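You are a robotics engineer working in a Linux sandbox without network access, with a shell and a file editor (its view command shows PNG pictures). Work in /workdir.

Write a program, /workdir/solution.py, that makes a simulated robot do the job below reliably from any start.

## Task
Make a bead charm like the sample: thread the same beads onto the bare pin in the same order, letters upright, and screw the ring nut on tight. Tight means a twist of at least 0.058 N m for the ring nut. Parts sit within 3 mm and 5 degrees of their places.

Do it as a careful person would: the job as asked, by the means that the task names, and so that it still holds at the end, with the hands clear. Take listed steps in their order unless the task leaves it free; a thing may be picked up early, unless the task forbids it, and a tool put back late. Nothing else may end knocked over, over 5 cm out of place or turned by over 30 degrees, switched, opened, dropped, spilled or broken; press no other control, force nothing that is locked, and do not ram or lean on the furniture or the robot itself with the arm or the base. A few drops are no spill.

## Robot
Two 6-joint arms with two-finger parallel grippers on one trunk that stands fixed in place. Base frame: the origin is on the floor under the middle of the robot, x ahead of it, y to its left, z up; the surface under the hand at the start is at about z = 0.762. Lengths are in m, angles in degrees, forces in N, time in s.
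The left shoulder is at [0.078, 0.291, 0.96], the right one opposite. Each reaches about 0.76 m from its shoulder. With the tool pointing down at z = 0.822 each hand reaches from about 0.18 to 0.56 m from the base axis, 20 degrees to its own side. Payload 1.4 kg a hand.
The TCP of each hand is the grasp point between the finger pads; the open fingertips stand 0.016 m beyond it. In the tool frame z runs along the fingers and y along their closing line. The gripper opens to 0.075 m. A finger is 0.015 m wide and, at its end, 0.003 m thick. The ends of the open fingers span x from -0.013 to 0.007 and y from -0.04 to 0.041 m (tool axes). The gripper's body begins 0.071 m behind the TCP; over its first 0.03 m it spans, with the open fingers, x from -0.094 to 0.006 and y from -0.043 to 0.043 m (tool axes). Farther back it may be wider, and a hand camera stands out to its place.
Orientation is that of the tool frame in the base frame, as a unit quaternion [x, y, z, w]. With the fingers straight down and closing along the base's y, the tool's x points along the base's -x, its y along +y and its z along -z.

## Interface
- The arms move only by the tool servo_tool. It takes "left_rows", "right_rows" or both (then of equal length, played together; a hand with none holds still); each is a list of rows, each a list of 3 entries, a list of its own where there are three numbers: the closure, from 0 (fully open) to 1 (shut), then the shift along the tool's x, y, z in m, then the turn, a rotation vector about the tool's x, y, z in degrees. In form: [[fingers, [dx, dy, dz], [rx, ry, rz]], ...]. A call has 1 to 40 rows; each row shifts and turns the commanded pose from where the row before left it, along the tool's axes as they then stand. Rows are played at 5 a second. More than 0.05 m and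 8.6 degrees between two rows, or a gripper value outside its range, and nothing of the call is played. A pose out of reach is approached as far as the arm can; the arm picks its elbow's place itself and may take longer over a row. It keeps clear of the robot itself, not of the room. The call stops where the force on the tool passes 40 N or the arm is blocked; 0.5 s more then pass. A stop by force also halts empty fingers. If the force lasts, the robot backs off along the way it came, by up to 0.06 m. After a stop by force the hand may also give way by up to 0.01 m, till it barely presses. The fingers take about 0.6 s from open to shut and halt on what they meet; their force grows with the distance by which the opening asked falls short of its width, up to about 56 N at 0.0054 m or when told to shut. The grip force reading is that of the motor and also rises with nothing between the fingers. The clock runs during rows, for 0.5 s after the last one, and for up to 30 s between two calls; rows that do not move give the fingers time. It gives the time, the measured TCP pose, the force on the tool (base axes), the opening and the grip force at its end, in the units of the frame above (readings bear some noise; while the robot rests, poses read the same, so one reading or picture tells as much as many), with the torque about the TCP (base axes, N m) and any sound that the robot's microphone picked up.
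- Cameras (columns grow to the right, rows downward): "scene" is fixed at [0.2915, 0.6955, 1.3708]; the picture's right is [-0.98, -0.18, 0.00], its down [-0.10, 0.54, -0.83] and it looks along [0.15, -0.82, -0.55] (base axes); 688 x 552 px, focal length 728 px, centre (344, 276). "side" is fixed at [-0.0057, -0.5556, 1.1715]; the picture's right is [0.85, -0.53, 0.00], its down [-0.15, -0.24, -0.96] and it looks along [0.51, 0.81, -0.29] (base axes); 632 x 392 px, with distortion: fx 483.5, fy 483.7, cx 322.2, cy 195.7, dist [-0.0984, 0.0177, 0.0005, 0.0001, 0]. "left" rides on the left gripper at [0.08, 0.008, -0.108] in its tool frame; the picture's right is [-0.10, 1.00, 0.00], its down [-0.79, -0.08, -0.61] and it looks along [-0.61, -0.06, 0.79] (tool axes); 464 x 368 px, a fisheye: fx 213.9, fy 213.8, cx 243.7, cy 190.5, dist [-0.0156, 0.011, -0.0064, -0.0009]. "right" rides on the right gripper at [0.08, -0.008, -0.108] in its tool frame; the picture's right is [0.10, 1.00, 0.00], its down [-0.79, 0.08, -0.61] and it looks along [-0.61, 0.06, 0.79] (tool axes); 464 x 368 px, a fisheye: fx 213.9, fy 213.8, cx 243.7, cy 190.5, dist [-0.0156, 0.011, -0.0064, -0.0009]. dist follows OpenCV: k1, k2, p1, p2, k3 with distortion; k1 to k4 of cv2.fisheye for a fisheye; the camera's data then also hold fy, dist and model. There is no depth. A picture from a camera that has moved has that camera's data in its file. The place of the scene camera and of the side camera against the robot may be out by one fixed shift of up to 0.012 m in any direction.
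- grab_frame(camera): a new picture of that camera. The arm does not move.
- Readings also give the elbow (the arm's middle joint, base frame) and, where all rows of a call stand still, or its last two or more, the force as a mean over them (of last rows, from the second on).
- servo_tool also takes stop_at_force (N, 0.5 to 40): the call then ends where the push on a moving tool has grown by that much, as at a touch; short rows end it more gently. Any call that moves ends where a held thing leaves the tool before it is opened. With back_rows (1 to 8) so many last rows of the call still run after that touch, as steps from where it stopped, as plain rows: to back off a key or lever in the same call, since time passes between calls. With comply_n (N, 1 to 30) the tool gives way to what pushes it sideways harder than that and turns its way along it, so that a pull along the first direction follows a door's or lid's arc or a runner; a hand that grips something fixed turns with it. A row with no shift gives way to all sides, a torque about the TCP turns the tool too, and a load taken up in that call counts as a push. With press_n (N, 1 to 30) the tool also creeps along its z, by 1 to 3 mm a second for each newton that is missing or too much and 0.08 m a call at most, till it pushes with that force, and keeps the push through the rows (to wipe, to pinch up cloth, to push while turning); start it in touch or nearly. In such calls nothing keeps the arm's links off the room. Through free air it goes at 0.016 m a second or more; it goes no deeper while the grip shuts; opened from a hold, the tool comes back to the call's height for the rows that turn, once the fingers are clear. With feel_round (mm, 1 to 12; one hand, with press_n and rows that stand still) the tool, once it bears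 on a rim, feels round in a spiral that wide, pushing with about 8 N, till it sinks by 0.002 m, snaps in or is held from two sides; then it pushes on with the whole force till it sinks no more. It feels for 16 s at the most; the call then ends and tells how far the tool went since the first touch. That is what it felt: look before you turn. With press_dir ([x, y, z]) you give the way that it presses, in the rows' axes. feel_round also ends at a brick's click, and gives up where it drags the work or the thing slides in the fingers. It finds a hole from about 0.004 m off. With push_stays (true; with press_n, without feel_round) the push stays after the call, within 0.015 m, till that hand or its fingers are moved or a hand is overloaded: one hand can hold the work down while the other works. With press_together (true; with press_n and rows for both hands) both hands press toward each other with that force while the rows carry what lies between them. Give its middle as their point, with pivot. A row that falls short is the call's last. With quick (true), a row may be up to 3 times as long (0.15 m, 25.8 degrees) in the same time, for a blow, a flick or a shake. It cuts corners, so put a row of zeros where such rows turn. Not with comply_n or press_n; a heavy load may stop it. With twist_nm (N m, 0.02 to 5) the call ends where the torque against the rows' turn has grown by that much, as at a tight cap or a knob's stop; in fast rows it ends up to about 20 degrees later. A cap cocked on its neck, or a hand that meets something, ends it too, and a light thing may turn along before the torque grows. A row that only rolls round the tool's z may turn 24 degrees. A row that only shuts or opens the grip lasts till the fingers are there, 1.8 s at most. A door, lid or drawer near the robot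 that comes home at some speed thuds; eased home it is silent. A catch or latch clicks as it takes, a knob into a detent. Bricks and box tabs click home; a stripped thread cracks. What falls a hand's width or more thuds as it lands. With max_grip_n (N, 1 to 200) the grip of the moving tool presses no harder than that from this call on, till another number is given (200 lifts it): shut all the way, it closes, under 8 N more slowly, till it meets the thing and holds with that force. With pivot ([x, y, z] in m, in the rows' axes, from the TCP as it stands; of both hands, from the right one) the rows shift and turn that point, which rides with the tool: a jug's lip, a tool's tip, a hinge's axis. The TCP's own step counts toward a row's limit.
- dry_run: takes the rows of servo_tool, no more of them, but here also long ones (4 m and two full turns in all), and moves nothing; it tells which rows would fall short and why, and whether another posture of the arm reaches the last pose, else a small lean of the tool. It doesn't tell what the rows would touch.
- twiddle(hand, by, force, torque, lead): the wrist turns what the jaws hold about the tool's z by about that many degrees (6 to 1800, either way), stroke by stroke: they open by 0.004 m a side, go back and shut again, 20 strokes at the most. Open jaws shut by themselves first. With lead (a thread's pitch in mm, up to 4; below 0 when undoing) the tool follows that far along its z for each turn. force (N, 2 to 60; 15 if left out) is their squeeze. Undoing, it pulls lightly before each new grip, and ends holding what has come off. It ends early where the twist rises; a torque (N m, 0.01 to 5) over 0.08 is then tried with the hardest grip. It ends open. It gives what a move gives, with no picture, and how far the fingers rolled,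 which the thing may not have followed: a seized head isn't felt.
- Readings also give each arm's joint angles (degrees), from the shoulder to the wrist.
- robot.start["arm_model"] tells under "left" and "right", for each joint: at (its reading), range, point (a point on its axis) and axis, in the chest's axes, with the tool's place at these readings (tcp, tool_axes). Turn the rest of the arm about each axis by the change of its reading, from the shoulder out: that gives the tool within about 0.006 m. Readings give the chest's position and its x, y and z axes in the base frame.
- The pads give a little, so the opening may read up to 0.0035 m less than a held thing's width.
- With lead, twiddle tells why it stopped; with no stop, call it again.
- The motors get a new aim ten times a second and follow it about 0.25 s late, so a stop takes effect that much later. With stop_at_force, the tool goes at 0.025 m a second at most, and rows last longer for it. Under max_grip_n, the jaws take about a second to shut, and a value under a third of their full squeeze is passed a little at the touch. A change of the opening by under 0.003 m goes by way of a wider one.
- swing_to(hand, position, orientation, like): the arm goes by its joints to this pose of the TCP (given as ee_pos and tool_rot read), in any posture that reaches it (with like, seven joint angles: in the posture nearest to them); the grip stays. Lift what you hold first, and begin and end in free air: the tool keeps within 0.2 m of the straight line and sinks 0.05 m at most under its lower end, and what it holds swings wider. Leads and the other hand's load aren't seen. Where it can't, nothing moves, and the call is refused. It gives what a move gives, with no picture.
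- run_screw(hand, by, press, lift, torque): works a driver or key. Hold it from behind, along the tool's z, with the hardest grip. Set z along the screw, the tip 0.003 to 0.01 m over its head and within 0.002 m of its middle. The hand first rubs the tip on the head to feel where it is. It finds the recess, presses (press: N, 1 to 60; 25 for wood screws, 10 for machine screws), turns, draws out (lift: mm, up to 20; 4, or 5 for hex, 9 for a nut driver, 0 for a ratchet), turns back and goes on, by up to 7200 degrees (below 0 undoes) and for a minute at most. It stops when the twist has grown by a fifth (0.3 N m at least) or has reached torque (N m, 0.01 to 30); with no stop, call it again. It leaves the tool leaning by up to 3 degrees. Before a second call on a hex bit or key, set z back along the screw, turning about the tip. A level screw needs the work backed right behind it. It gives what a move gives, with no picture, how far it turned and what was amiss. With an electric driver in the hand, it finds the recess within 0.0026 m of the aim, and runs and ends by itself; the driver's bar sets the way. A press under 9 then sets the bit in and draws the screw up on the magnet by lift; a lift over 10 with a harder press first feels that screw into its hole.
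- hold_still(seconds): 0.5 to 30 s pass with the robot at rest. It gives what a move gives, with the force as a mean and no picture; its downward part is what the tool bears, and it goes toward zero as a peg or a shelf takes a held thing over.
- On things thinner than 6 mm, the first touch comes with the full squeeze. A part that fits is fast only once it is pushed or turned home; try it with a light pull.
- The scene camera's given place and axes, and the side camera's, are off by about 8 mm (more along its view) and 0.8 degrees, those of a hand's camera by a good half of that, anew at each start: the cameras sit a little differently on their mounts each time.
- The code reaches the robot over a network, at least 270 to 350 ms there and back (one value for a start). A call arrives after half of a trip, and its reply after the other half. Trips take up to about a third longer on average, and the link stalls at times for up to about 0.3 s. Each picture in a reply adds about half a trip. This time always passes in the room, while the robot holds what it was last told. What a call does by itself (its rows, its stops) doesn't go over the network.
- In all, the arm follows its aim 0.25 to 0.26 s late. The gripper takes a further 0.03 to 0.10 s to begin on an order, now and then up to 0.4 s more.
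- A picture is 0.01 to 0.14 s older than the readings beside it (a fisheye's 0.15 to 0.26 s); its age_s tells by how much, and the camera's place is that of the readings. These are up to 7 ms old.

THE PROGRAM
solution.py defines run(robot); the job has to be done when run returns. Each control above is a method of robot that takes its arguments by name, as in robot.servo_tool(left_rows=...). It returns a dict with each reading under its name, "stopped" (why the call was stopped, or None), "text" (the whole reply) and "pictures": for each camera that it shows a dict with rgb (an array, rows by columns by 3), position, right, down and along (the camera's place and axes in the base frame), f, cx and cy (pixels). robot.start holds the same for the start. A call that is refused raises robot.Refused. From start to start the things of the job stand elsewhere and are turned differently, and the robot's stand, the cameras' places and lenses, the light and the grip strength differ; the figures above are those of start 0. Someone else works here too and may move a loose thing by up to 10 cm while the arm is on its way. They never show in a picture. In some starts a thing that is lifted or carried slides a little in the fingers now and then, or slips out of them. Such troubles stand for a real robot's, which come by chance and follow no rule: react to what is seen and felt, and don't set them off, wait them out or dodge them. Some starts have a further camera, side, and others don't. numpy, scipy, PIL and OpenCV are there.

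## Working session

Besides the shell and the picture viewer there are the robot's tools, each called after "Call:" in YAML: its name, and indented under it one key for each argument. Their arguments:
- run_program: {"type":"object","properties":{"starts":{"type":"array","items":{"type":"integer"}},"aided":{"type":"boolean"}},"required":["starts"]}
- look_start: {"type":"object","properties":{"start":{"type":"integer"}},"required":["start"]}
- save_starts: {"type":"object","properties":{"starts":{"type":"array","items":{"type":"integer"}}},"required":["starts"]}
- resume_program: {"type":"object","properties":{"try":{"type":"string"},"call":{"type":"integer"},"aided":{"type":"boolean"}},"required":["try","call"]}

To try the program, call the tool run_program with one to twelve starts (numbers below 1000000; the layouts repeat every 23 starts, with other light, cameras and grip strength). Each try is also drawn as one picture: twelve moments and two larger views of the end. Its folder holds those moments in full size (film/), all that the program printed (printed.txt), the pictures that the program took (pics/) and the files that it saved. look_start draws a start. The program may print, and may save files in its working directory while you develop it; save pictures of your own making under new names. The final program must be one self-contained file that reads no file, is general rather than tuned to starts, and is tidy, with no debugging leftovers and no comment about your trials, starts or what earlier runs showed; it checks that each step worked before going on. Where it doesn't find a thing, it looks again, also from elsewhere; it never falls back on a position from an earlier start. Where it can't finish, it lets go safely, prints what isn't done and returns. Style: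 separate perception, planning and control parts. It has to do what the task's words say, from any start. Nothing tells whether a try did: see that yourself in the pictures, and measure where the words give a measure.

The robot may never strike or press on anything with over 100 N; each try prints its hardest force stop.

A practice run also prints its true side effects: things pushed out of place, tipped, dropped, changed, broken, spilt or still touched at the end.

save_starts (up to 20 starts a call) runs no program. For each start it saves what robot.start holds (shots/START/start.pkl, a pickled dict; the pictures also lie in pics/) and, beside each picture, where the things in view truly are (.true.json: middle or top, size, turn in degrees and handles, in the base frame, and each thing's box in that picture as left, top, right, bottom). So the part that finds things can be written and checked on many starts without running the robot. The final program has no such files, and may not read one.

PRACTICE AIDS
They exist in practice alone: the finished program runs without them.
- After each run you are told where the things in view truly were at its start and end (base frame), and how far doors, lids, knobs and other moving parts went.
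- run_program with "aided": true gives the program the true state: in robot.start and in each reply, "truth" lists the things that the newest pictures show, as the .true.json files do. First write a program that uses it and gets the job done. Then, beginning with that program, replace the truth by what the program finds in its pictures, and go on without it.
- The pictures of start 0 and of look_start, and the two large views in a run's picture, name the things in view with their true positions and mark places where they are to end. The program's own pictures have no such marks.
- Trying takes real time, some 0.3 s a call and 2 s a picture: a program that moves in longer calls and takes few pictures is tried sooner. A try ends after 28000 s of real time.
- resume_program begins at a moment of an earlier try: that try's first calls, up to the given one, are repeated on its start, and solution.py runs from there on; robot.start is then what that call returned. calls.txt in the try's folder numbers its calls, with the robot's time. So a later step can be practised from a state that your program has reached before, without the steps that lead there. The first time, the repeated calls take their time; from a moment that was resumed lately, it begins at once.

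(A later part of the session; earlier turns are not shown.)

```bash
cd /workdir; cat src/40_plan.py
```

```text
# ======================================================================================
# Planning
# ======================================================================================

def hand_balls(opening):
    """Balls that fill the hand, as rows of x, y, z and radius in tool axes; the finger ends come first."""
    balls = []
    for z, count in ((14, 3), (10, 3), (5, 4), (-1, 4), (-8, 4), (-17, 4), (-28, 4), (-42, 5)):
        back, thickness = (np.interp(-z * MM, -FINGER_Z, row) for row in (FINGER_BACK, FINGER_THICKNESS))
        radius = thickness / 2 + 0.4 * MM
        balls += [(x, side * (opening + thickness) / 2, z * MM, radius) for side in (1, -1)
                  for x in np.linspace(FINGER_FRONT - radius, back + radius, count)]
    body = [(x, y, -76, 26) for x in (-70, -44, -18) for y in (-28, 0, 28)]
    body += [(-44, 0, z, 33) for z in (-115, -145, -175)] + [(-90, 0, -175, 32), (80, 0, -108, 25)]
    body += [(x, 0, -112, 13) for x in (0, 20, 40, 58)]
    return np.vstack([balls, MM * np.array(body)])


FINGER_END_BALLS = 28


class Obstacles:
    """All that stands in the way but one thing: upright posts (x, y, radius, top), and slabs of any outline."""

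    def __init__(self, scene, but=None):
        pin, sample_foot = scene.tip.place[:2], scene.sample[:2]
        posts = [(*sample_foot, 50 * MM, TABLE_Z + 28 * MM), (*sample_foot, 15 * MM, TABLE_Z + 213 * MM),
                 (*pin, 34 * MM, TABLE_Z + 18 * MM), (*pin, 13 * MM, COLLAR_Z)]
        if but is not scene.tip:
            posts += [(*pin, 13 * MM, scene.stack_top[2]), (*pin, 4 * MM, PIN_TIP_Z)]
        posts += [(*thing.mark.place[:2], 12 * MM, thing.pose.p[2] + thing.kind.shape.depth(thing.R))
                  for thing in scene.things if thing is not but]
        self.posts = np.float32(posts)
        self.is_tall = self.posts[:, 3] > TABLE_Z + 60 * MM
        x = np.float32(chart_points(0)[..., 0])
        on_table = distance_to((scene.clutter < 0) & (x > x[scene.clutter > 0].min() + 12 * MM))
        self.slabs = [(scene.board, BOARD_Z - 2 * MM), (on_table - 8 * MM, TABLE_Z + 55 * MM), (x - STAND_FRONT, STAND_TOP)]

    def gaps(self, centres, radii):
        """The least gap from a set of balls to the tall posts, to the low ones and to each slab."""
        centres = centres.astype(np.float32)
        x, y, z = (centres[..., k, None] for k in range(3))
        beside = np.hypot(x - self.posts[:, 0], y - self.posts[:, 1]) - self.posts[:, 2]
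        to_posts = self._distance(beside, z - self.posts[:, 3])
        distances = [to_posts[..., self.is_tall].min(-1), to_posts[..., ~self.is_tall].min(-1)]
        distances += [self._distance(look_up(outline, centres), z[..., 0] - top) for outline, top in self.slabs]
        return np.stack([(distance - radii).min(-1) for distance in distances], -1)

    @staticmethod
    def _distance(beside, above):
        return np.hypot(np.maximum(beside, 0), np.maximum(above, 0)) + np.minimum(np.maximum(beside, above), 0)

    def arm_gaps(self, arm, joints, opening, load=None):
        """Gaps of the finger ends, and of the rest of the arm with its load, for a stack of joint readings."""
        hand, pivots, _ = arm.chain(joints)
        balls = hand_balls(opening)
        if load is not None:
            balls = np.vstack([balls, load])
        links = [pivots[:, 4], pivots[:, 3]] + [pivots[:, 3] + share * (pivots[:, 2] - pivots[:, 3]) for share in (0.2, 0.4, 0.6)]
        centres = np.concatenate([hand.apply(balls[:, :3]), np.stack(links, 1)], axis=1)
        radii = np.r_[balls[:, 3], [42 * MM] * len(links)]
        ends, rest = np.s_[:FINGER_END_BALLS], np.s_[FINGER_END_BALLS:]
        above_table = (centres[:, rest, 2] - radii[rest]).min(1) - TABLE_Z
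        return self.gaps(centres[:, ends], radii[ends]), np.c_[self.gaps(centres[:, rest], radii[rest]), above_table]


def shortfall(value, wanted):
    return np.maximum(1 - value / wanted, 0) ** 2


def plan_route(arm, obstacles, start, goal, opening, load=None):
    """Waypoints in joint readings that lead clear of everything from start to goal."""
    def detours(joints):
        pose = arm.hand(joints)
        azimuth, high = azimuth_of(pose), np.r_[pose.p[:2], max(pose.p[2], CRUISE_Z)]
        poses = [pose.shifted(lift * UP) for lift in (0.05, 0.12)] + [pose.shifted(0.03 * UP - 0.08 * pose.axis)]
        poses += [Pose(high, R) for R in (pose.R, tool_frame(azimuth, 35), tool_frame(joints[0], 55))]
        poses += [Pose(np.r_[(arm.linkage.base + out * level(joints[0]))[:2], z], tool_frame(joints[0], lean))
                  for out, z, lean in ((0.22, CRUISE_Z, 15), (0.35, CRUISE_Z + 0.04, 40))]
        return [joints] + [q for q in map(arm.joints, poses) if arm.linkage.leeway(q) > 2]

    ends = arm.hand(np.array([start, goal])).p
    gaps_at_ends = np.hstack(obstacles.arm_gaps(arm, np.array([start, goal]), opening, load))

    def cost(a, b):
        span = np.abs(b - a).max()
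        path = np.linspace(a, b, int(span / 2) + 2)
        gaps = np.hstack(obstacles.arm_gaps(arm, path, opening, load))
        from_ends = np.linalg.norm(arm.hand(path).p[:, None] - ends, axis=-1)
        wanted = np.minimum((0.8 * gaps_at_ends - MM + 0.2 * from_ends[..., None]).min(1), 45 * MM)
        return span / 100 + np.sum(np.maximum(wanted - gaps, 0).max(0) ** 2) / (7 * MM) ** 2

    direct = cost(start, goal)
    if direct < np.abs(goal - start).max() / 100 + 0.1:
        return [goal]
    firsts = sorted(((cost(start, q), q) for q in detours(start)), key=lambda pair: pair[0])
    lasts = sorted(((cost(q, goal), q) for q in detours(goal)), key=lambda pair: pair[0])
    best, route = direct, [goal]
    for (to_first, first), (from_last, last) in product(firsts, lasts):
        if to_first + from_last + np.abs(last - first).max() / 100 < best:
            total = to_first + cost(first, last) + from_last
            if total < best:
                best, route = total, [first, last, goal]
    return route


def pinch_point(lean, height):
    """The middle of the pads at so much above their lowest corner, in the axes of a leaning tool."""
    R = tool_frame(0, lean)
    outline = (np.c_[np.r_[FINGER_FRONT, FINGER_FRONT, FINGER_BACK[:5]], np.zeros(7), np.r_[-0.03, FINGER_Z[0], FINGER_Z[:5]]]) @ R.T
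    lowest = np.argmin(outline[:, 2])
    z = outline[lowest, 2] + height
    near, far = outline[:lowest + 1][::-1], outline[lowest:]
    return np.array([(np.interp(z, near[:, 2], near[:, 0]) + np.interp(z, far[:, 2], far[:, 0])) / 2, 0, z]) @ R


def posture_costs(arm, obstacles, poses, opening, gap=12 * MM, leeway=5.0):
    """For a stack of hand poses, how near each comes to obstacles, to joint limits and to the other arm's side."""
    joints = arm.joints(poses)
    ends, rest = obstacles.arm_gaps(arm, joints, opening)
    across = -np.sign(arm.linkage.base[1]) * (poses.p - 0.15 * poses.axis)[:, 1]
    risks = (shortfall(ends[:, 1:], 5 * MM).sum(1) + shortfall(rest[:, 1:], gap).sum(1)
             + 3 * shortfall(np.minimum(ends[:, 0] + 10 * MM, rest[:, 0]), 30 * MM) + shortfall(arm.linkage.leeway(joints), leeway))
    return 10 * risks + (np.maximum(across - 0.1, 0) / 0.04) ** 2 + (wrap(azimuth_of(poses) - joints[:, 0]) / 130) ** 2


def sight_costs(arm, obstacles, poses, point):
    """For a stack of hand poses, how much stands between the camera and a point."""
    eyes = (poses @ arm.mount).p
    line = point + (eyes - point)[:, None] * np.linspace(0.15, 0.95, 12)[:, None]
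    return np.minimum(5 * shortfall(obstacles.gaps(line, 0).min(1), 8 * MM), 15)


def plan_views(arms, obstacles, point, slope, distance=0.22):
    """Arms and hand poses from which a camera looks down on a point at some slope, from ever new sides."""
    azimuths, options = np.arange(-120, 121, 15), []
    R = tool_frame(azimuths, 68 - slope)
    for arm in arms:
        eyes = point + distance * (np.sin(np.radians(slope)) * UP - np.cos(np.radians(slope)) * level(azimuths))
        poses = Pose(eyes - R @ arm.mount.p, R)
        costs = posture_costs(arm, obstacles, poses, FULL_OPENING, 25 * MM) + sight_costs(arm, obstacles, poses, point + 20 * MM * UP)
        options += [(cost, azimuths[k], arm, poses[k]) for k, cost in enumerate(costs) if cost < 20]
    while options:
        _, azimuth, arm, pose = min(options, key=itemgetter(0))
        options = [option for option in options if abs(option[1] - azimuth) > 40]
        yield arm, pose


def lean_against(hole):
    """How far the fingers lean from a part's own downward direction, given its hole's direction in the tool's axes."""
    return np.degrees(np.arctan2(-hole[..., 0], -hole[..., 2]))


def right_way_up(shape, inside):
    """A held part's pose, taken the other way up where that makes no difference and suits threading."""
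    flip = shape.is_round and not -35 < lean_against(inside.axis) <= 145
    return Pose(inside.p, inside.R @ turn(EX, 180 * flip))


def plan_threading(arm, obstacles, tip, shape, inside):
    """The best pose of a hand that holds a part upright with its foot on the pin's tip, and its cost."""
    lean = lean_against(inside.axis)
    parts = Pose(np.tile(tip - shape.foot, (36, 1)), turn(UP, np.arange(0, 360, 10)))
    poses = parts @ inside.inverse()
    costs = posture_costs(arm, obstacles, poses, shape.width + 20 * MM, 25 * MM, 12)
    costs += (wrap(azimuth_of(poses) - heading(tip - arm.linkage.base)) / 40) ** 2
    costs += ((lean - 36) / 22) ** 2 + (max(29 - lean, lean - 80, 0) / 2) ** 2
    return poses[np.argmin(costs)], costs.min()


def hover_pose(load, point, azimuth):
    """The pose of a hand at some azimuth that holds its load upright with its foot on a point."""
    R = tool_frame(azimuth, lean_against(load.inside.axis))
    R = shortest_turn(R @ load.inside.axis, UP) @ R
    return Pose(point - R @ load.foot, R)


def regrasp_costs(shape, holes):
    """For a part about to be let go with its hole in these directions: the risk of that, and the work then left."""
    tilts = np.degrees(np.arccos(np.clip(np.abs(holes[..., 2]) if shape.is_round else holes[..., 2], -1, 1)))
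    points_back = 0 if shape.is_round else (np.degrees(np.arctan2(holes[..., 1], holes[..., 0])) / 80) ** 4
    lying = 6 + points_back + (np.abs(tilts - 90) / 18) ** 4
    return np.minimum((tilts / 18) ** 4, lying if shape is not DISC else np.inf)


LEANS = np.arange(-25, 51, 5)
REGRASP_COST = 14


def plan_set_down(arm, scene, shape, inside, near):
    """A hand pose that puts a held part down on a free spot, as nearly upright as the hand can."""
    obstacles = Obstacles(scene)
    spots = chart_points(TABLE_Z + 8 * MM)[::8, ::8].reshape(-1, 3)
    room = np.minimum(np.delete(obstacles.gaps(spots[:, None], 0), 2, axis=1).min(1), np.abs(look_up(scene.board, spots)))
    handy = np.array([0.42, 0.12 * np.sign(arm.linkage.base[1]), spots[0, 2]])
    badness = 20 * shortfall(room, 50 * MM) + np.sum((spots - handy) ** 2 + 0.3 * (spots - near) ** 2, axis=1) / 0.1 ** 2
    azimuths, leans = (grid.ravel() for grid in np.meshgrid(np.arange(-135, 136, 15), LEANS))
    R, options = tool_frame(azimuths, leans), []
    solid = np.vstack([inside.apply(shape.points), finger_sections(shape.width, FINGER_Z).reshape(-1, 3)])
    for spot in np.argsort(badness)[:4]:
        heights = scene.ground(spots[spot]) + MM - (R[:, 2] @ solid.T).min(1)
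        poses = Pose(np.c_[(spots[spot] - R @ inside.p)[:, :2], heights], R)
        costs = badness[spot] + posture_costs(arm, obstacles, poses, shape.width + 14 * MM) + regrasp_costs(shape, R @ inside.axis)
        options.append((costs.min(), poses[np.argmin(costs)]))
    return min(options, key=itemgetter(0))[1]


@dataclass(eq=False)
class Grasp:
    """An arm, its hand's pose at a part, the part's pose, and the width that the fingers will close on."""
    arm: ArmModel
    pose: Pose
    part: Pose
    width: float
    cost: float

    @property
    def opening(self):
        return opening_for(self.width)

    def is_near(self, other):
        return self.arm is other.arm and norm(self.pose.p - other.pose.p) < 20 * MM and norm(to_rotvec(self.pose.R @ other.pose.R.T)) < 25

    def brought_to(self, thing):
        """The same grasp for the part as it is now known to lie."""
        shape = thing.kind.shape
        spin = 0 if shape.is_round else to_rotvec(thing.R @ self.part.R.T)[2]
        handle, new_handle = self.part.apply(shape.handle), thing.pose.apply(shape.handle)
        return replace(self, pose=self.pose.turned(turn(UP, spin), handle).shifted(new_handle - handle), part=thing.pose)


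def opening_for(width):
    return max(width + 14 * MM, 22 * MM)


def gripped(shape, inside):
    """How a part lies in the tool's axes once the pads have centred and squared it."""
    if shape.is_round:
        R = tool_frame(0, lean_against(inside.axis)).T
    else:
        R = shortest_turn(max(np.r_[inside.R.T, -inside.R.T], key=itemgetter(1)), EY) @ inside.R
    handle = inside.apply(shape.handle) * (1, 0, 1)
    return right_way_up(shape, Pose(handle - R @ shape.handle, R))


def closing_lines(shape, R):
    """The azimuths at which fingers can close across a part's hole, with the part's width there and a cost."""
    angles = np.arange(0, 360, 10 if shape.is_round else 90)
    lines = level(angles) @ R.T
    widths = np.where((shape is NUT) & (angles % 180 == 90), 2 * WIRE_RADIUS, shape.width)
    slopes = np.degrees(np.arcsin(np.clip(lines[:, 2], -1, 1)))
    costs = (slopes / (8 if shape.is_round else 14)) ** 2 + 7 * ((shape is NUT) & (widths == shape.width))
    return [(heading(np.cross(line, UP)), width, cost) for line, width, cost in zip(lines, widths, costs) if cost < 25]


LOOK_HEIGHT, NEAR_HEIGHT = 45 * MM, 20 * MM


def plan_grasp(arms, scene, thing, like=None):
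    """The cheapest way to take a thing, counting what follows; `like` is a grasp to stay close to."""
    shape, obstacles, at_pin = thing.kind.shape, Obstacles(scene, thing), Obstacles(scene, scene.tip)
    handle = thing.pose.apply(shape.handle)
    pinches = np.array([pinch_point(lean, min(0.72 * (handle[2] - scene.ground(handle)), 8.2 * MM)) for lean in LEANS])
    grasps, put_downs = [], tool_frame(np.array([[-110], [110]]), LEANS).reshape(-1, 3, 3)
    for arm in arms:
        leans = np.arange(20, 91, 7)
        threading = [plan_threading(arm, at_pin, scene.tip.place, shape, Pose(np.zeros(3), tool_frame(0, lean).T))[1] for lean in leans]
        for azimuth, width, cost in closing_lines(shape, thing.R):
            R = tool_frame(azimuth, LEANS)
            poses = Pose(handle - (R @ pinches[..., None])[..., 0], R)
            holes = np.array([right_way_up(shape, pose.inverse() @ thing.pose).axis for pose in poses])
            later = REGRASP_COST + regrasp_costs(shape, holes @ put_downs.transpose(0, 2, 1)).min(0)
            costs = cost + np.minimum(np.interp(lean_against(holes), leans, threading, np.inf, np.inf), later)
            costs += np.minimum(((LEANS - 35) / 14) ** 2, 2.5) + sight_costs(arm, obstacles, poses.shifted(LOOK_HEIGHT * UP), handle)
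            costs += np.max([posture_costs(arm, obstacles, poses.shifted(z * UP), opening_for(width))
                             for z in (0, NEAR_HEIGHT, LOOK_HEIGHT)], axis=0)
            if like:
                costs += 6 * np.minimum(np.sum(to_rotvec(R @ like.pose.R.T) ** 2, axis=1) / 15 ** 2 + (arm is not like.arm), 1)
            grasps.append(Grasp(arm, poses[np.argmin(costs)], thing.pose, width, costs.min()))
    return min(grasps, key=lambda grasp: grasp.cost)


class HoleSearch:
    """Where to set a part down on the pin's tip next, as a level offset from the best estimate of the right place."""
    OFFSETS = MM * np.mgrid[-9:9.1:0.4, -4:4.1:0.4].reshape(2, -1).T
    SPREAD, CATCH = np.array([2.0, 0.7]) * MM, 1.3 * MM

    def __init__(self, azimuth, earlier_hits):
        usual = np.sum(np.reshape(earlier_hits, (-1, 3)), axis=0) * (1, 1, 0) / (len(earlier_hits) + 0.7)
        self.offsets = usual + np.c_[self.OFFSETS, np.zeros(len(self.OFFSETS))] @ turn(UP, azimuth).T
        self.odds = (1 + np.sum((self.OFFSETS / self.SPREAD) ** 2, axis=1) / 4) ** -3

    def _caught(self, offset):
        return np.exp(-(np.linalg.norm((self.offsets - offset)[:, :2], axis=1) / self.CATCH) ** 4)

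    def best(self):
        return max(self.offsets, key=lambda offset: self._caught(offset) @ self.odds)

    def missed(self, offset):
        self.odds = self.odds * (1 - 0.85 * self._caught(offset))


STROKE_LEAN, STROKE_OPENING = 45, 40 * MM


def stroke_pose(ring, azimuth):
    """The pose of a hand that holds the nut's ring, whose middle is given, from some azimuth."""
    R = tool_frame(azimuth, STROKE_LEAN)
    return Pose(ring - R @ pinch_point(STROKE_LEAN, 8.2 * MM), R)


def plan_strokes(arm, obstacles, ring):
    """The lowest and the highest azimuth between which a hand can swing round the nut."""
    azimuths = np.round(heading(ring - arm.linkage.base)) + np.arange(-80, 81, 2)
    fine = posture_costs(arm, obstacles, stroke_pose(ring, azimuths), STROKE_OPENING, 25 * MM, 8) < 1.5
    runs, count = ndimage.label(fine)
    if not count:
        return azimuths[40], azimuths[40]
    return azimuths[runs == 1 + np.argmax(np.bincount(runs)[1:])][[0, -1]]
```

```bash
cd /workdir; cat src/50_control.py src/32_chart.py
```

```text
# ======================================================================================
# Control
# ======================================================================================

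def read_pose(reply, side):
    return Pose(np.array(reply[f"{side}_ee_pos"]), Rotation.from_quat(reply[f"{side}_tool_rot"]).as_matrix())


class Setback(Exception):
    """A step has failed in a way that a new attempt may mend."""


@dataclass(eq=False)
class Load:
    """A part in a hand: its pose in the tool's axes and the grasp that took it."""
    kind: Kind
    inside: Pose
    grasp: Grasp

    @property
    def foot(self):
        return self.inside.apply(self.kind.shape.foot)

    @property
    def ball(self):
        return np.r_[self.inside.p, self.kind.shape.radius]


class Hand:
    """Moves one hand to true poses, making up for the arm's errors and for the friction in its joints."""
    FRICTION = np.array([0.17, 0.8, 0.55, 0.85, 0.45, 0.3])
    SLACK = np.array([0.12, 0.7, 0.3, 0.6, 0.3, 0.2])
    ROW_SHIFT, ROW_TURN, CALL_ROWS = 0.04, 7.0, 40

    def __init__(self, robot, side, gauge):
        self.robot, self.side, self.gauge = robot, side, gauge
        start = robot.start
        self.linkage = Linkage(np.array(start["chest position"]) + (0.06, 0.3 * SIDES[side], 0))
        camera = View(start["pictures"][side], FULL_OPENING).pose
        self.model = gauge.add_arm(self.linkage, read_pose(start, side).inverse() @ camera)
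        self.reply = start
        self.joints = self.linkage.joints(read_pose(start, side))
        self.lead = np.zeros(6)
        self.play = np.zeros(6)
        self.closure = 0.0
        self.load = None

    @property
    def pose(self):
        return self.model.hand(self.joints, self.play)

    @property
    def opening(self):
        return self.reply[f"{self.side}_opening"]

    @property
    def holds(self):
        """Whether the fingers stand as far apart as their load is wide."""
        width = self.load.grasp.width
        return max(width - 5 * MM, 0.5 * width) < self.opening < width + 2.5 * MM

    def _note(self, reply, commanded):
        """Take in a reply; `lead` is how far each joint's command stands ahead of it."""
        joints = self.linkage.joints(read_pose(reply, self.side))
        self.play = self.play * np.exp(-(joints - self.joints) ** 2 / 15 ** 2)
        self.reply, self.joints = reply, joints
        self.lead = np.clip(commanded - joints, -self.FRICTION, self.FRICTION) * (not reply["stopped"])

    def _steps(self, commands):
        """The shifts and turns from each joint command to the next, and their lengths in rows."""
        poses = self.linkage.tool(commands)
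        steps = poses[:-1].inverse() @ poses[1:]
        turns = to_rotvec(steps.R)
        return steps.p, turns, np.maximum(np.linalg.norm(steps.p, axis=1) / self.ROW_SHIFT,
                                          np.linalg.norm(turns, axis=1) / self.ROW_TURN)

    def _play(self, commands, **options):
        """Send joint commands, one to a row where they fit; gives why the arm stopped early, or None."""
        commands = np.vstack([self.joints + self.lead, commands])
        splits = (self._steps(commands)[2] / 1.15).astype(int) + 1
        commands = np.vstack([commands[0]] + [np.linspace(a, b, n + 1)[1:] for a, b, n in zip(commands, commands[1:], splits)])
        for first in range(0, len(commands) - 1, self.CALL_ROWS):
            chunk = commands[first:first + self.CALL_ROWS + 1]
            rows = [[self.closure, shift.tolist(), rotation.tolist()] for shift, rotation, _ in zip(*self._steps(chunk))]
            reply = self.robot.servo_tool(**{f"{self.side}_rows": rows}, **options)
            self._note(reply, chunk[-1])
            if reply["stopped"]:
                return reply["stopped"]
        return None

    def follow(self, path, speed=1.0, **options):
        """Run through a dense path of joint readings, easing in and out."""
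        path = np.vstack([self.joints, path])
        along = np.r_[0, np.cumsum(self._steps(path)[2] / speed + 1e-9)]
        ramp = [share for share in (0.15, 0.5) if along[-1] > 4 * share]
        shares = np.r_[ramp[1:], np.ones(max(int(np.ceil(along[-1] - sum(ramp + ramp[1:]))), 1)), ramp[::-1]]
        marks = np.r_[0, np.cumsum(shares)] * along[-1] / shares.sum()
        aims = np.column_stack([np.interp(marks, along, column) for column in path.T])
        leads, anchor = [self.lead], aims[0]
        for aim in aims[1:]:
            moved = np.abs(aim - anchor) > 0.15
            leads.append(np.where(moved, np.sign(aim - anchor) * self.FRICTION, leads[-1]))
            anchor = np.where(moved, aim, anchor)
        return self._play((aims + leads)[1:], **options)

    def travel(self, waypoints, **options):
        """Go through waypoints given as joint readings."""
        corners = np.vstack([self.joints, waypoints])
        return self.follow(np.vstack([np.linspace(a, b, 20)[1:] for a, b in zip(corners, corners[1:])]), **options)

    def move(self, target, **options):
        """Take the hand to a true pose along a straight line."""
        line = self.pose.toward(target, np.linspace(0, 1, 12)[1:])
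        return self.follow(self.model.joints(line, self.play), **options)

    def step_joints(self, change, rows=1, **options):
        """Turn some joints a little and leave the others at rest in their friction."""
        slack = self.SLACK * np.sign(change)
        lead = np.where(change * (self.lead - slack) < 0, slack, self.lead)
        return self._play(self.joints + lead + np.linspace(0, change, rows + 1)[1:], **options)

    def nudge(self, point, target, across, along, tries=7):
        """Bring a point that rides with the hand near a target, using as few of the three big joints as will do."""
        weights = 1 / np.array([across, across, along])
        for left in range(tries, -1, -1):
            hand, pivots, axes = self.model.chain(self.joints, self.play)
            error = (target - hand.apply(point)) * weights
            arrived = norm(error[:2]) < 1 and abs(error[2]) < 1
            if arrived or not left:
                return arrived
            slopes = (np.cross(np.radians(axes), hand.apply(point) - pivots) * weights).T
            choices = [np.linalg.pinv(slopes * (used + (0, 0, 0))) @ error for used in product((0, 1), repeat=3) if any(used)]
            change = min(choices, key=lambda c: norm(slopes @ c - error) ** 2 + 0.3 * np.sum(np.abs(c) > 1e-6))
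            self.step_joints(change.round(6))

    def sink(self, point, to_height, rows=3):
        """Lower a point that rides with the hand by the shoulder alone, which keeps it on a smooth line."""
        place = self.pose.apply(point)
        angle = np.degrees((place[2] - to_height) / norm((place - self.linkage.base)[:2]))
        return self.step_joints(angle * np.eye(6)[1], rows)

    def aim_fingers(self, opening):
        """Have the fingers go to an opening during the next move."""
        self.closure = float(np.clip(1 - opening / FULL_OPENING, 0, 1))

    def set_fingers(self, opening, rows=4, **options):
        self.aim_fingers(opening)
        self._play([self.joints + self.lead] * rows, **options)

    def shoot(self):
        view = View(self.robot.grab_frame(camera=self.side)["pictures"][self.side], self.opening)
        shot = Shot(self.model, view, self.joints, self.play)
        shot.refresh()
        return shot


# ======================================================================================
# Perception: the table and what stands on it
# ======================================================================================

CHART_CORNER, CHART_CELL, CHART_SIZE = np.array([0.10, -0.50]), 2.5 * MM, (480, 320)


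def chart_cells(points):
    return (points[..., :2] - CHART_CORNER) / CHART_CELL


def look_up(chart, points):
    return sample(chart, chart_cells(points))


def chart_points(z):
    rows, columns = np.indices(CHART_SIZE)
    return np.dstack([CHART_CORNER[0] + CHART_CELL * columns, CHART_CORNER[1] + CHART_CELL * rows, np.full(CHART_SIZE, z)])


def distance_to(region):
    """For each cell of the chart the distance to the region, negative inside it."""
    outside, inside = (cv2.distanceTransform(m.astype(np.uint8), cv2.DIST_L2, 5) for m in (~region, region))
    return CHART_CELL * np.clip(np.where(region, 0.5 - inside, outside - 0.5), -400, 400)


def opened(region, radius):
    """The region without its parts that are too narrow for a disc."""
    return distance_to(distance_to(region) < -radius) < radius


def filled(outline):
    return cv2.fillConvexPoly(np.zeros(CHART_SIZE, np.uint8), np.int32(16 * outline).reshape(-1, 2), 1, shift=4) > 0


def chart_votes(views, ground, z):
    """For each cell, how many views show a kind of ground there, and how many show the cell at all."""
    points, votes, seen = chart_points(z), 0.0, 0.0
    for view in views:
        pixels = view.project(points)
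        weight = view.is_clear(pixels) * step((0.6 - np.linalg.norm(points - view.pose.p, axis=-1)) / 0.15)
        votes, seen = votes + weight * sample(view.likeness(ground), pixels), seen + weight
    return votes, seen


def chart_table(views, fixtures):
    """The distances from each cell to the bead board and to the clutter, which is whatever else hides the table."""
    wood, seen = chart_votes(views, "wood", TABLE_Z)
    table = filled(cv2.convexHull(cv2.findNonZero(np.uint8(opened(wood > 0.4 * seen + 0.2, 15 * MM)))))
    unknown = np.all([np.linalg.norm(chart_points(0)[..., :2] - place[:2], axis=-1) > 45 * MM for place in fixtures], axis=0)
    grey, seen_higher = chart_votes(views, "board", BOARD_Z)
    patches, count = ndimage.label(opened((grey > 0.45 * seen_higher + 0.1) & table & unknown, 8 * MM))
    board = np.zeros(CHART_SIZE, bool)
    if count:
        largest = patches == 1 + np.argmax(np.bincount(patches.ravel())[1:])
        board = filled(cv2.boxPoints(cv2.minAreaRect(cv2.findNonZero(np.uint8(largest)))))
    clutter = opened((wood < np.minimum(0.15 * seen, 0.5) + 0.01) & ~board & unknown, 20 * MM)
    return distance_to(board), distance_to(clutter)


def find_sample(views):
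    """The foot of the upright row of coloured beads."""
    cells, votes = chart_points(0)[::2, ::2], 0.0
    for view in views:
        coloured = np.max([view.likeness(hue) for hue in set(HUES.values()) - {"black", "white"}], axis=0) * view.clear
        heights = SAMPLE_FOOT_Z + STACK_LENGTH * np.linspace(0.05, 0.95, 10)
        votes = votes + np.mean([sample(coloured, view.project(cells + z * UP)) for z in heights], axis=0) ** 2
    peaks = ndimage.gaussian_filter(votes, 1) - ndimage.gaussian_filter(votes, 6)
    near = peaks >= 0.7 * peaks.max()
    near = ndimage.label(near)[0]
    near = near == near.flat[np.argmax(peaks)]
    return np.average(cells[near], axis=0, weights=peaks[near]) + SAMPLE_FOOT_Z * UP


def bead_evidence(views, kind, feet):
    """From -1 to 1, how much the views speak for the bead standing upright on each of the points."""
    shape, total, count = kind.shape, 0.0, 0.0
    heights = shape.height * np.linspace(0.15, 0.85, 5)
    for view in views:
        facing = level(heading(view.pose.p - feet[0]) + np.linspace(-45, 45, 5))
        pixels = view.project(feet[:, None, None] + heights[:, None, None] * UP + 0.46 * shape.width * facing)
        off = (sample(view.tones, pixels) - COLOURS[kind.colour] + 0.15 * UP) * (1, 1, 0.6 if kind.colour in ("black", "white") else 0.15)
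        best = np.sort(np.linalg.norm(off, axis=-1), axis=-1)[..., :3].mean(-1)
        weight = view.is_clear(pixels).all(-1) * (view.scale(feet[0]) / 1000) ** 2
        total, count = total + np.sum(weight * np.clip(1 - best / 0.25, -1, 1), axis=1), count + weight.sum(1)
    return total / (count + 0.5)


def stack_evidence(views, kind, foot):
    """How much the views speak for the bead standing within a few millimetres of a point on a pin."""
    return bead_evidence(views, kind, foot + MM * np.arange(-4, 5)[:, None] * UP).max()


def read_stack(views, foot):
    """The beads that fill a pin, from the bottom up, and the evidence for the least certain of them."""
    slack, length = 4, round(STACK_LENGTH / MM)
    feet = foot + MM * np.arange(-slack, length + slack + 2)[:, None] * UP
    evidence = {kind: bead_evidence(views, kind, feet) for kind in BEADS}
    readings = []
    for start in range(2 * slack + 1):
        stacks = {0: (0.0, [], 1.0)}
        for filled_to, kind in product(range(length), BEADS):
            if filled_to in stacks:
                (score, kinds, weakest), height = stacks[filled_to], round(kind.shape.height / MM)
                value = evidence[kind][start + filled_to]
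                longer = score + height * value, kinds + [kind], min(weakest, value)
                stacks[filled_to + height] = max(stacks.get(filled_to + height, longer), longer, key=itemgetter(0))
        readings += [stack for filled_to, stack in stacks.items() if abs(filled_to - length) <= 1]
    return max(readings, key=itemgetter(0))[1:]


@dataclass(eq=False)
class Thing:
    """A loose part, or the pin's gold collar; its landmark is the middle of what shows of it."""
    hue: str
    mark: Landmark
    kind: Kind = None
    R: np.ndarray = field(default_factory=lambda: np.eye(3))
    belief: float = 0.0

    @property
    def pose(self):
        return Pose(self.mark.place - self.R @ self.kind.shape.centroid, self.R)


class Scene:
    """What the pictures so far tell about the things on the table."""
    BEAD_Z = TABLE_Z + 11 * MM

    def __init__(self):
        self.gauge, self.things, self.stack = Gauge(), [], []
        self.collar = self.tip = self.sample = self.board = self.clutter = None

    @property
    def stack_top(self):
        return np.r_[self.tip.place[:2], PIN_FOOT_Z + sum(kind.shape.height for kind in self.stack)]

    def ground(self, point):
        return BOARD_Z if self.board is not None and look_up(self.board, point) < 0 else TABLE_Z

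    def find(self, kind):
        return max((thing for thing in self.things if thing.kind is kind), key=lambda thing: thing.belief, default=None)

    def take_in(self, shots, gates=(2.5, 1.2)):
        """Find the known things among the shots' blobs, within ever fewer degrees, and adjust to them."""
        for gate in gates:
            for shot, thing in product(shots, self.things + [self.collar] * bool(self.collar)):
                if thing not in shot.fitted:
                    self._sight_blob(shot, thing, gate)
            self.gauge.adjust(shots, (4 * gate, 2 * gate))

    @staticmethod
    def _sight_blob(shot, thing, gate):
        point = shot.view.pose.inverse().apply(thing.mark.place)
        blobs = [blob for blob in shot.blobs if blob.hue == thing.hue and blob.is_bead_sized(norm(point))]
        nearest = min(blobs, key=lambda blob: angle_between(blob.ray, point), default=None)
        shot.sightings.pop(thing.mark, None)
        if nearest and angle_between(nearest.ray, point) < gate:
            nearest.explained = True
            shows_in_part = thing.hue == "white" or thing.kind is RING_NUT or (thing.hue == "warm" and not thing.kind)
            shot.sight(thing.mark, nearest.ray * norm(point), (4 if shows_in_part else 1) * max(0.8 * MM, 0.003 * norm(point)))

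    @staticmethod
    def _sight_match(shot, thing, match):
        seen = shot.view.pose.inverse().apply(match.pose.apply(match.kind.shape.centroid))
        shot.sight(thing.mark, seen, 0.0025 * norm(seen) * (2 if match.kind is RING_NUT else 1), 0.05 * norm(seen))
        shot.fitted.add(thing)

    def add_thing(self, hue, place):
        self.things.append(Thing(hue, self.gauge.add_landmark(place, (0.05, 0.05, 3 * MM))))
        return self.things[-1]

    def note_put_down(self, kind, pose):
        thing = self.add_thing(HUES[kind.colour], pose.apply(kind.shape.centroid))
        thing.kind, thing.belief = kind, 1.0
        self._set_turn(thing, come_to_rest(kind.shape, pose.R))

    def _may_lean(self, thing):
        """Whether something is near enough to prop the thing up."""
        place = thing.mark.place
        others = [(other.mark.place, 27 * MM) for other in self.things if other is not thing]
        others += [(self.tip.place, 50 * MM), (self.sample, 65 * MM)]
        return -5 * MM < look_up(self.board, place) < 17 * MM or any(norm((place - at)[:2]) < reach for at, reach in others)

    def _set_turn(self, thing, R):
        """Note how a thing lies, and so at what height its middle is."""
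        shape, mark = thing.kind.shape, thing.mark
        resting = come_to_rest(shape, R)
        is_level = not self._may_lean(thing) or norm(to_rotvec(resting @ R.T)) < (30 if shape is NUT else 9)
        thing.R = resting if is_level else R
        ground = self.ground(mark.place) if is_level else TABLE_Z
        mark.expected[2] = ground + shape.depth(thing.R) + thing.R[2] @ shape.centroid
        mark.spread[2] = (0.5 if is_level else 1.5) * MM

    def _identify(self, thing, shots):
        """Tell a thing's kind from the nearest shots that show it, or forget it if it is no part at all."""
        kinds, shots = kinds_of(thing.hue), [shot for shot in shots if thing.mark in shot.sightings]
        nearest = sorted(shots, key=lambda shot: norm(shot.view.pose.p - thing.mark.place))[:3 if len(kinds) > 1 else 2]
        matches = [{match.kind: match for match in recognise(shot.view, kinds, thing.mark.place, 3)} for shot in nearest]
        beliefs = {kind: np.mean([found[kind].belief for found in matches] or [0]) for kind in kinds}
        thing.kind = max(kinds, key=beliefs.get)
        thing.belief = beliefs[thing.kind] * min(1, 0.4 + 0.1 * len(shots))
        if beliefs[thing.kind] < 0.3:
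            self.things.remove(thing)
            return
        for shot, found in zip(nearest, matches):
            self._sight_match(shot, thing, found[thing.kind])
        self._set_turn(thing, stood_up(matches[0][thing.kind].pose.R))
        thing.mark.spread[2] = 2 * MM

    def inspect(self, shot, thing):
        """Tell anew from a near shot what a thing is and how it lies; it is forgotten if it has gone."""
        match, place = recognise(shot.view, kinds_of(thing.hue), thing.mark.place)[0], thing.mark.place
        seen = match.pose.apply(match.kind.shape.centroid)
        shot.sightings.pop(thing.mark, None)
        if match.belief < 0.35 or norm(on_sight_line(shot.view, seen, place, 1) - place) > 9 * MM or norm(seen - place) > 25 * MM:
            self.things.remove(thing)
            return
        thing.kind, thing.belief, thing.mark = match.kind, match.belief, self.gauge.add_landmark(place, np.full(3, 2 * MM))
        self._set_turn(thing, match.pose.R)
        self._sight_match(shot, thing, match)
        self.gauge.adjust([shot])

    def follow_up(self, shot, thing):
        """Refine a thing's pose from a further shot; False if it isn't where it was."""
        match = track(shot.view, thing.kind, thing.pose, 6 * MM, 10)
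        if match.belief < 0.25:
            return False
        self._set_turn(thing, thing.pose.toward(match.pose, 0.6).R)
        self._sight_match(shot, thing, match)
        self.gauge.adjust([shot], (20, 10, 5))
        return True

    def _is_on_a_pin(self, shot, blob):
        """Whether the blob may belong to the sample or to what is threaded on the pin."""
        feet = [self.sample] * (self.sample is not None) + ([self.tip.place] if self.tip else [])
        points = [np.r_[foot[:2], z] for foot in feet for z in np.arange(COLLAR_Z, PIN_TIP_Z + 0.035, 4 * MM)]
        return any(norm(np.cross(point, blob.ray)) < 11 * MM for point in shot.view.pose.inverse().apply(np.reshape(points, (-1, 3))))

    def _clusters(self, shots, wanted, z, radius, support):
        """Hues and places on which the wanted blobs of at least so many shots agree, best supported first."""
        found = []
        for shot, blob in ((shot, blob) for shot in shots for blob in shot.blobs if wanted(blob)):
            place = shot.view.at_height(blob.ray, z)
            distance = norm(place - shot.view.pose.p)
            if blob.is_bead_sized(distance) and shot.view.pose.p[2] - z > 0.33 * distance and not self._is_on_a_pin(shot, blob):
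                found.append((shot, blob.hue, place))
        while found:
            groups = [{other[0]: other for other in found if other[1] == hue and norm(other[2] - place) < radius}
                      for _, hue, place in found]
            group = list(max(groups, key=len).values())
            if len(group) < support:
                return
            hue, place = group[0][1], np.median([member[2] for member in group], axis=0)
            found = [other for other in found if other[1] != hue or norm(other[2] - place) > 1.6 * radius]
            yield hue, place

    def _is_vacant(self, place, things):
        """Whether a loose part could lie there beside these things."""
        return (look_up(self.clutter, place) > 0 and all(norm(place - thing.mark.place) > 14 * MM for thing in things)
                and norm((place - self.sample)[:2]) > 35 * MM and norm((place - self.tip.place)[:2]) > 30 * MM)

    def discover(self, shots, support, hues=HUES.values()):
        """Add the things that so many of the shots show and that are not yet known."""
        def is_new(blob):
            return blob.hue in hues and blob.alone > 0.3 and not blob.explained

        for hue, place in self._clusters(shots, is_new, self.BEAD_Z, 8 * MM, support):
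            if self._is_vacant(place, [thing for thing in self.things if thing.hue == hue]):
                thing = self.add_thing(hue, place)
                for shot in shots:
                    self._sight_blob(shot, thing, 2.5)
        self.take_in(shots)
        for thing in [thing for thing in self.things if not thing.kind]:
            self._identify(thing, shots)
        self.take_in(shots)
        ranked, self.things = sorted(self.things, key=lambda thing: -thing.belief), []
        for thing in ranked:
            if self._is_vacant(thing.mark.place, [other for other in self.things if other.hue == thing.hue]):
                self.things.append(thing)

    def survey(self, shots):
        """Calibrate the arms on the beads that are alone in their hue, then find all the rest; False without a pin."""
        views = [shot.view for shot in shots]
        for hue in sorted(set(HUES.values()) - {"black"} - {thing.hue for thing in self.things}):
            clusters = self._clusters(shots, lambda blob: blob.hue == hue and blob.alone > 0.7, self.BEAD_Z, 0.05, 3)
            for _, place in islice(clusters, int(len(kinds_of(hue)) == 1)):
                self.add_thing(hue, place)
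        self.take_in(shots, (12, 6, 3, 1.5))
        self.sample = find_sample(views)
        collars = [place for _, place in self._clusters(shots, lambda blob: blob.hue == "warm", COLLAR_Z, 10 * MM, 2)]
        evidence = [sum(max(find_pin_tip(view, np.r_[place[:2], PIN_TIP_Z], 12 * MM)[1] - 0.6, 0) for view in views)
                    for place in collars]
        if max(evidence, default=0) < 0.4:
            return False
        collar = collars[np.argmax(evidence)]
        self.tip = self.gauge.add_landmark(np.r_[collar[:2], PIN_TIP_Z], (5 * MM, 5 * MM, 0.3 * MM))
        self.collar = Thing("warm", self.gauge.add_landmark(collar, (0.05, 0.05, 2 * MM)))
        for reach in (12 * MM, 5 * MM):
            for shot in shots:
                self.sight_tip(shot, reach)
            self.take_in(shots)
        for _ in range(2):
            self.board, self.clutter = chart_table(views, (self.sample, self.tip.place))
            self.discover(shots, 2)
            self.sample = find_sample(views)
        return True

    def sight_tip(self, shot, reach):
        """Look for the pin's free end, by way of the top bead once the pin is full; tells whether it showed."""
        if self.stack and self.stack_top[2] > PIN_TIP_Z - 18 * MM:
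            top = self.stack[-1]
            middle = self.stack_top + top.shape.foot
            turns = turn(UP, (0,) if top.shape.is_round else (0, 22, 45, 68))
            match = track(shot.view, top, Pose(middle), reach, 1 if top.shape.is_round else 8, turns)
            point = on_sight_line(shot.view, match.pose.p, middle, 1) + self.tip.place - middle
            shows = match.belief > 0.35
        else:
            point, clarity = find_pin_tip(shot.view, self.tip.place, reach)
            shows = clarity > 0.65
        shot.sightings.pop(self.tip, None)
        if shows:
            seen = shot.view.pose.inverse().apply(point)
            shot.sight(self.tip, seen, 0.002 * norm(seen))
        return shows

    def see_nut(self, shot, height):
        """The pose of the nut on the pin, whose middle is near some height, or None if it doesn't show."""
        middle = np.r_[self.tip.place[:2], height]
        match = track(shot.view, RING_NUT, Pose(middle), 3 * MM, 6, turn(UP, np.arange(0, 180, 20)))
        place = on_sight_line(shot.view, match.pose.p, middle, np.array([1, 1, 10]))
        return Pose(place, stood_up(match.pose.R)) if match.belief > 0.25 else None
```

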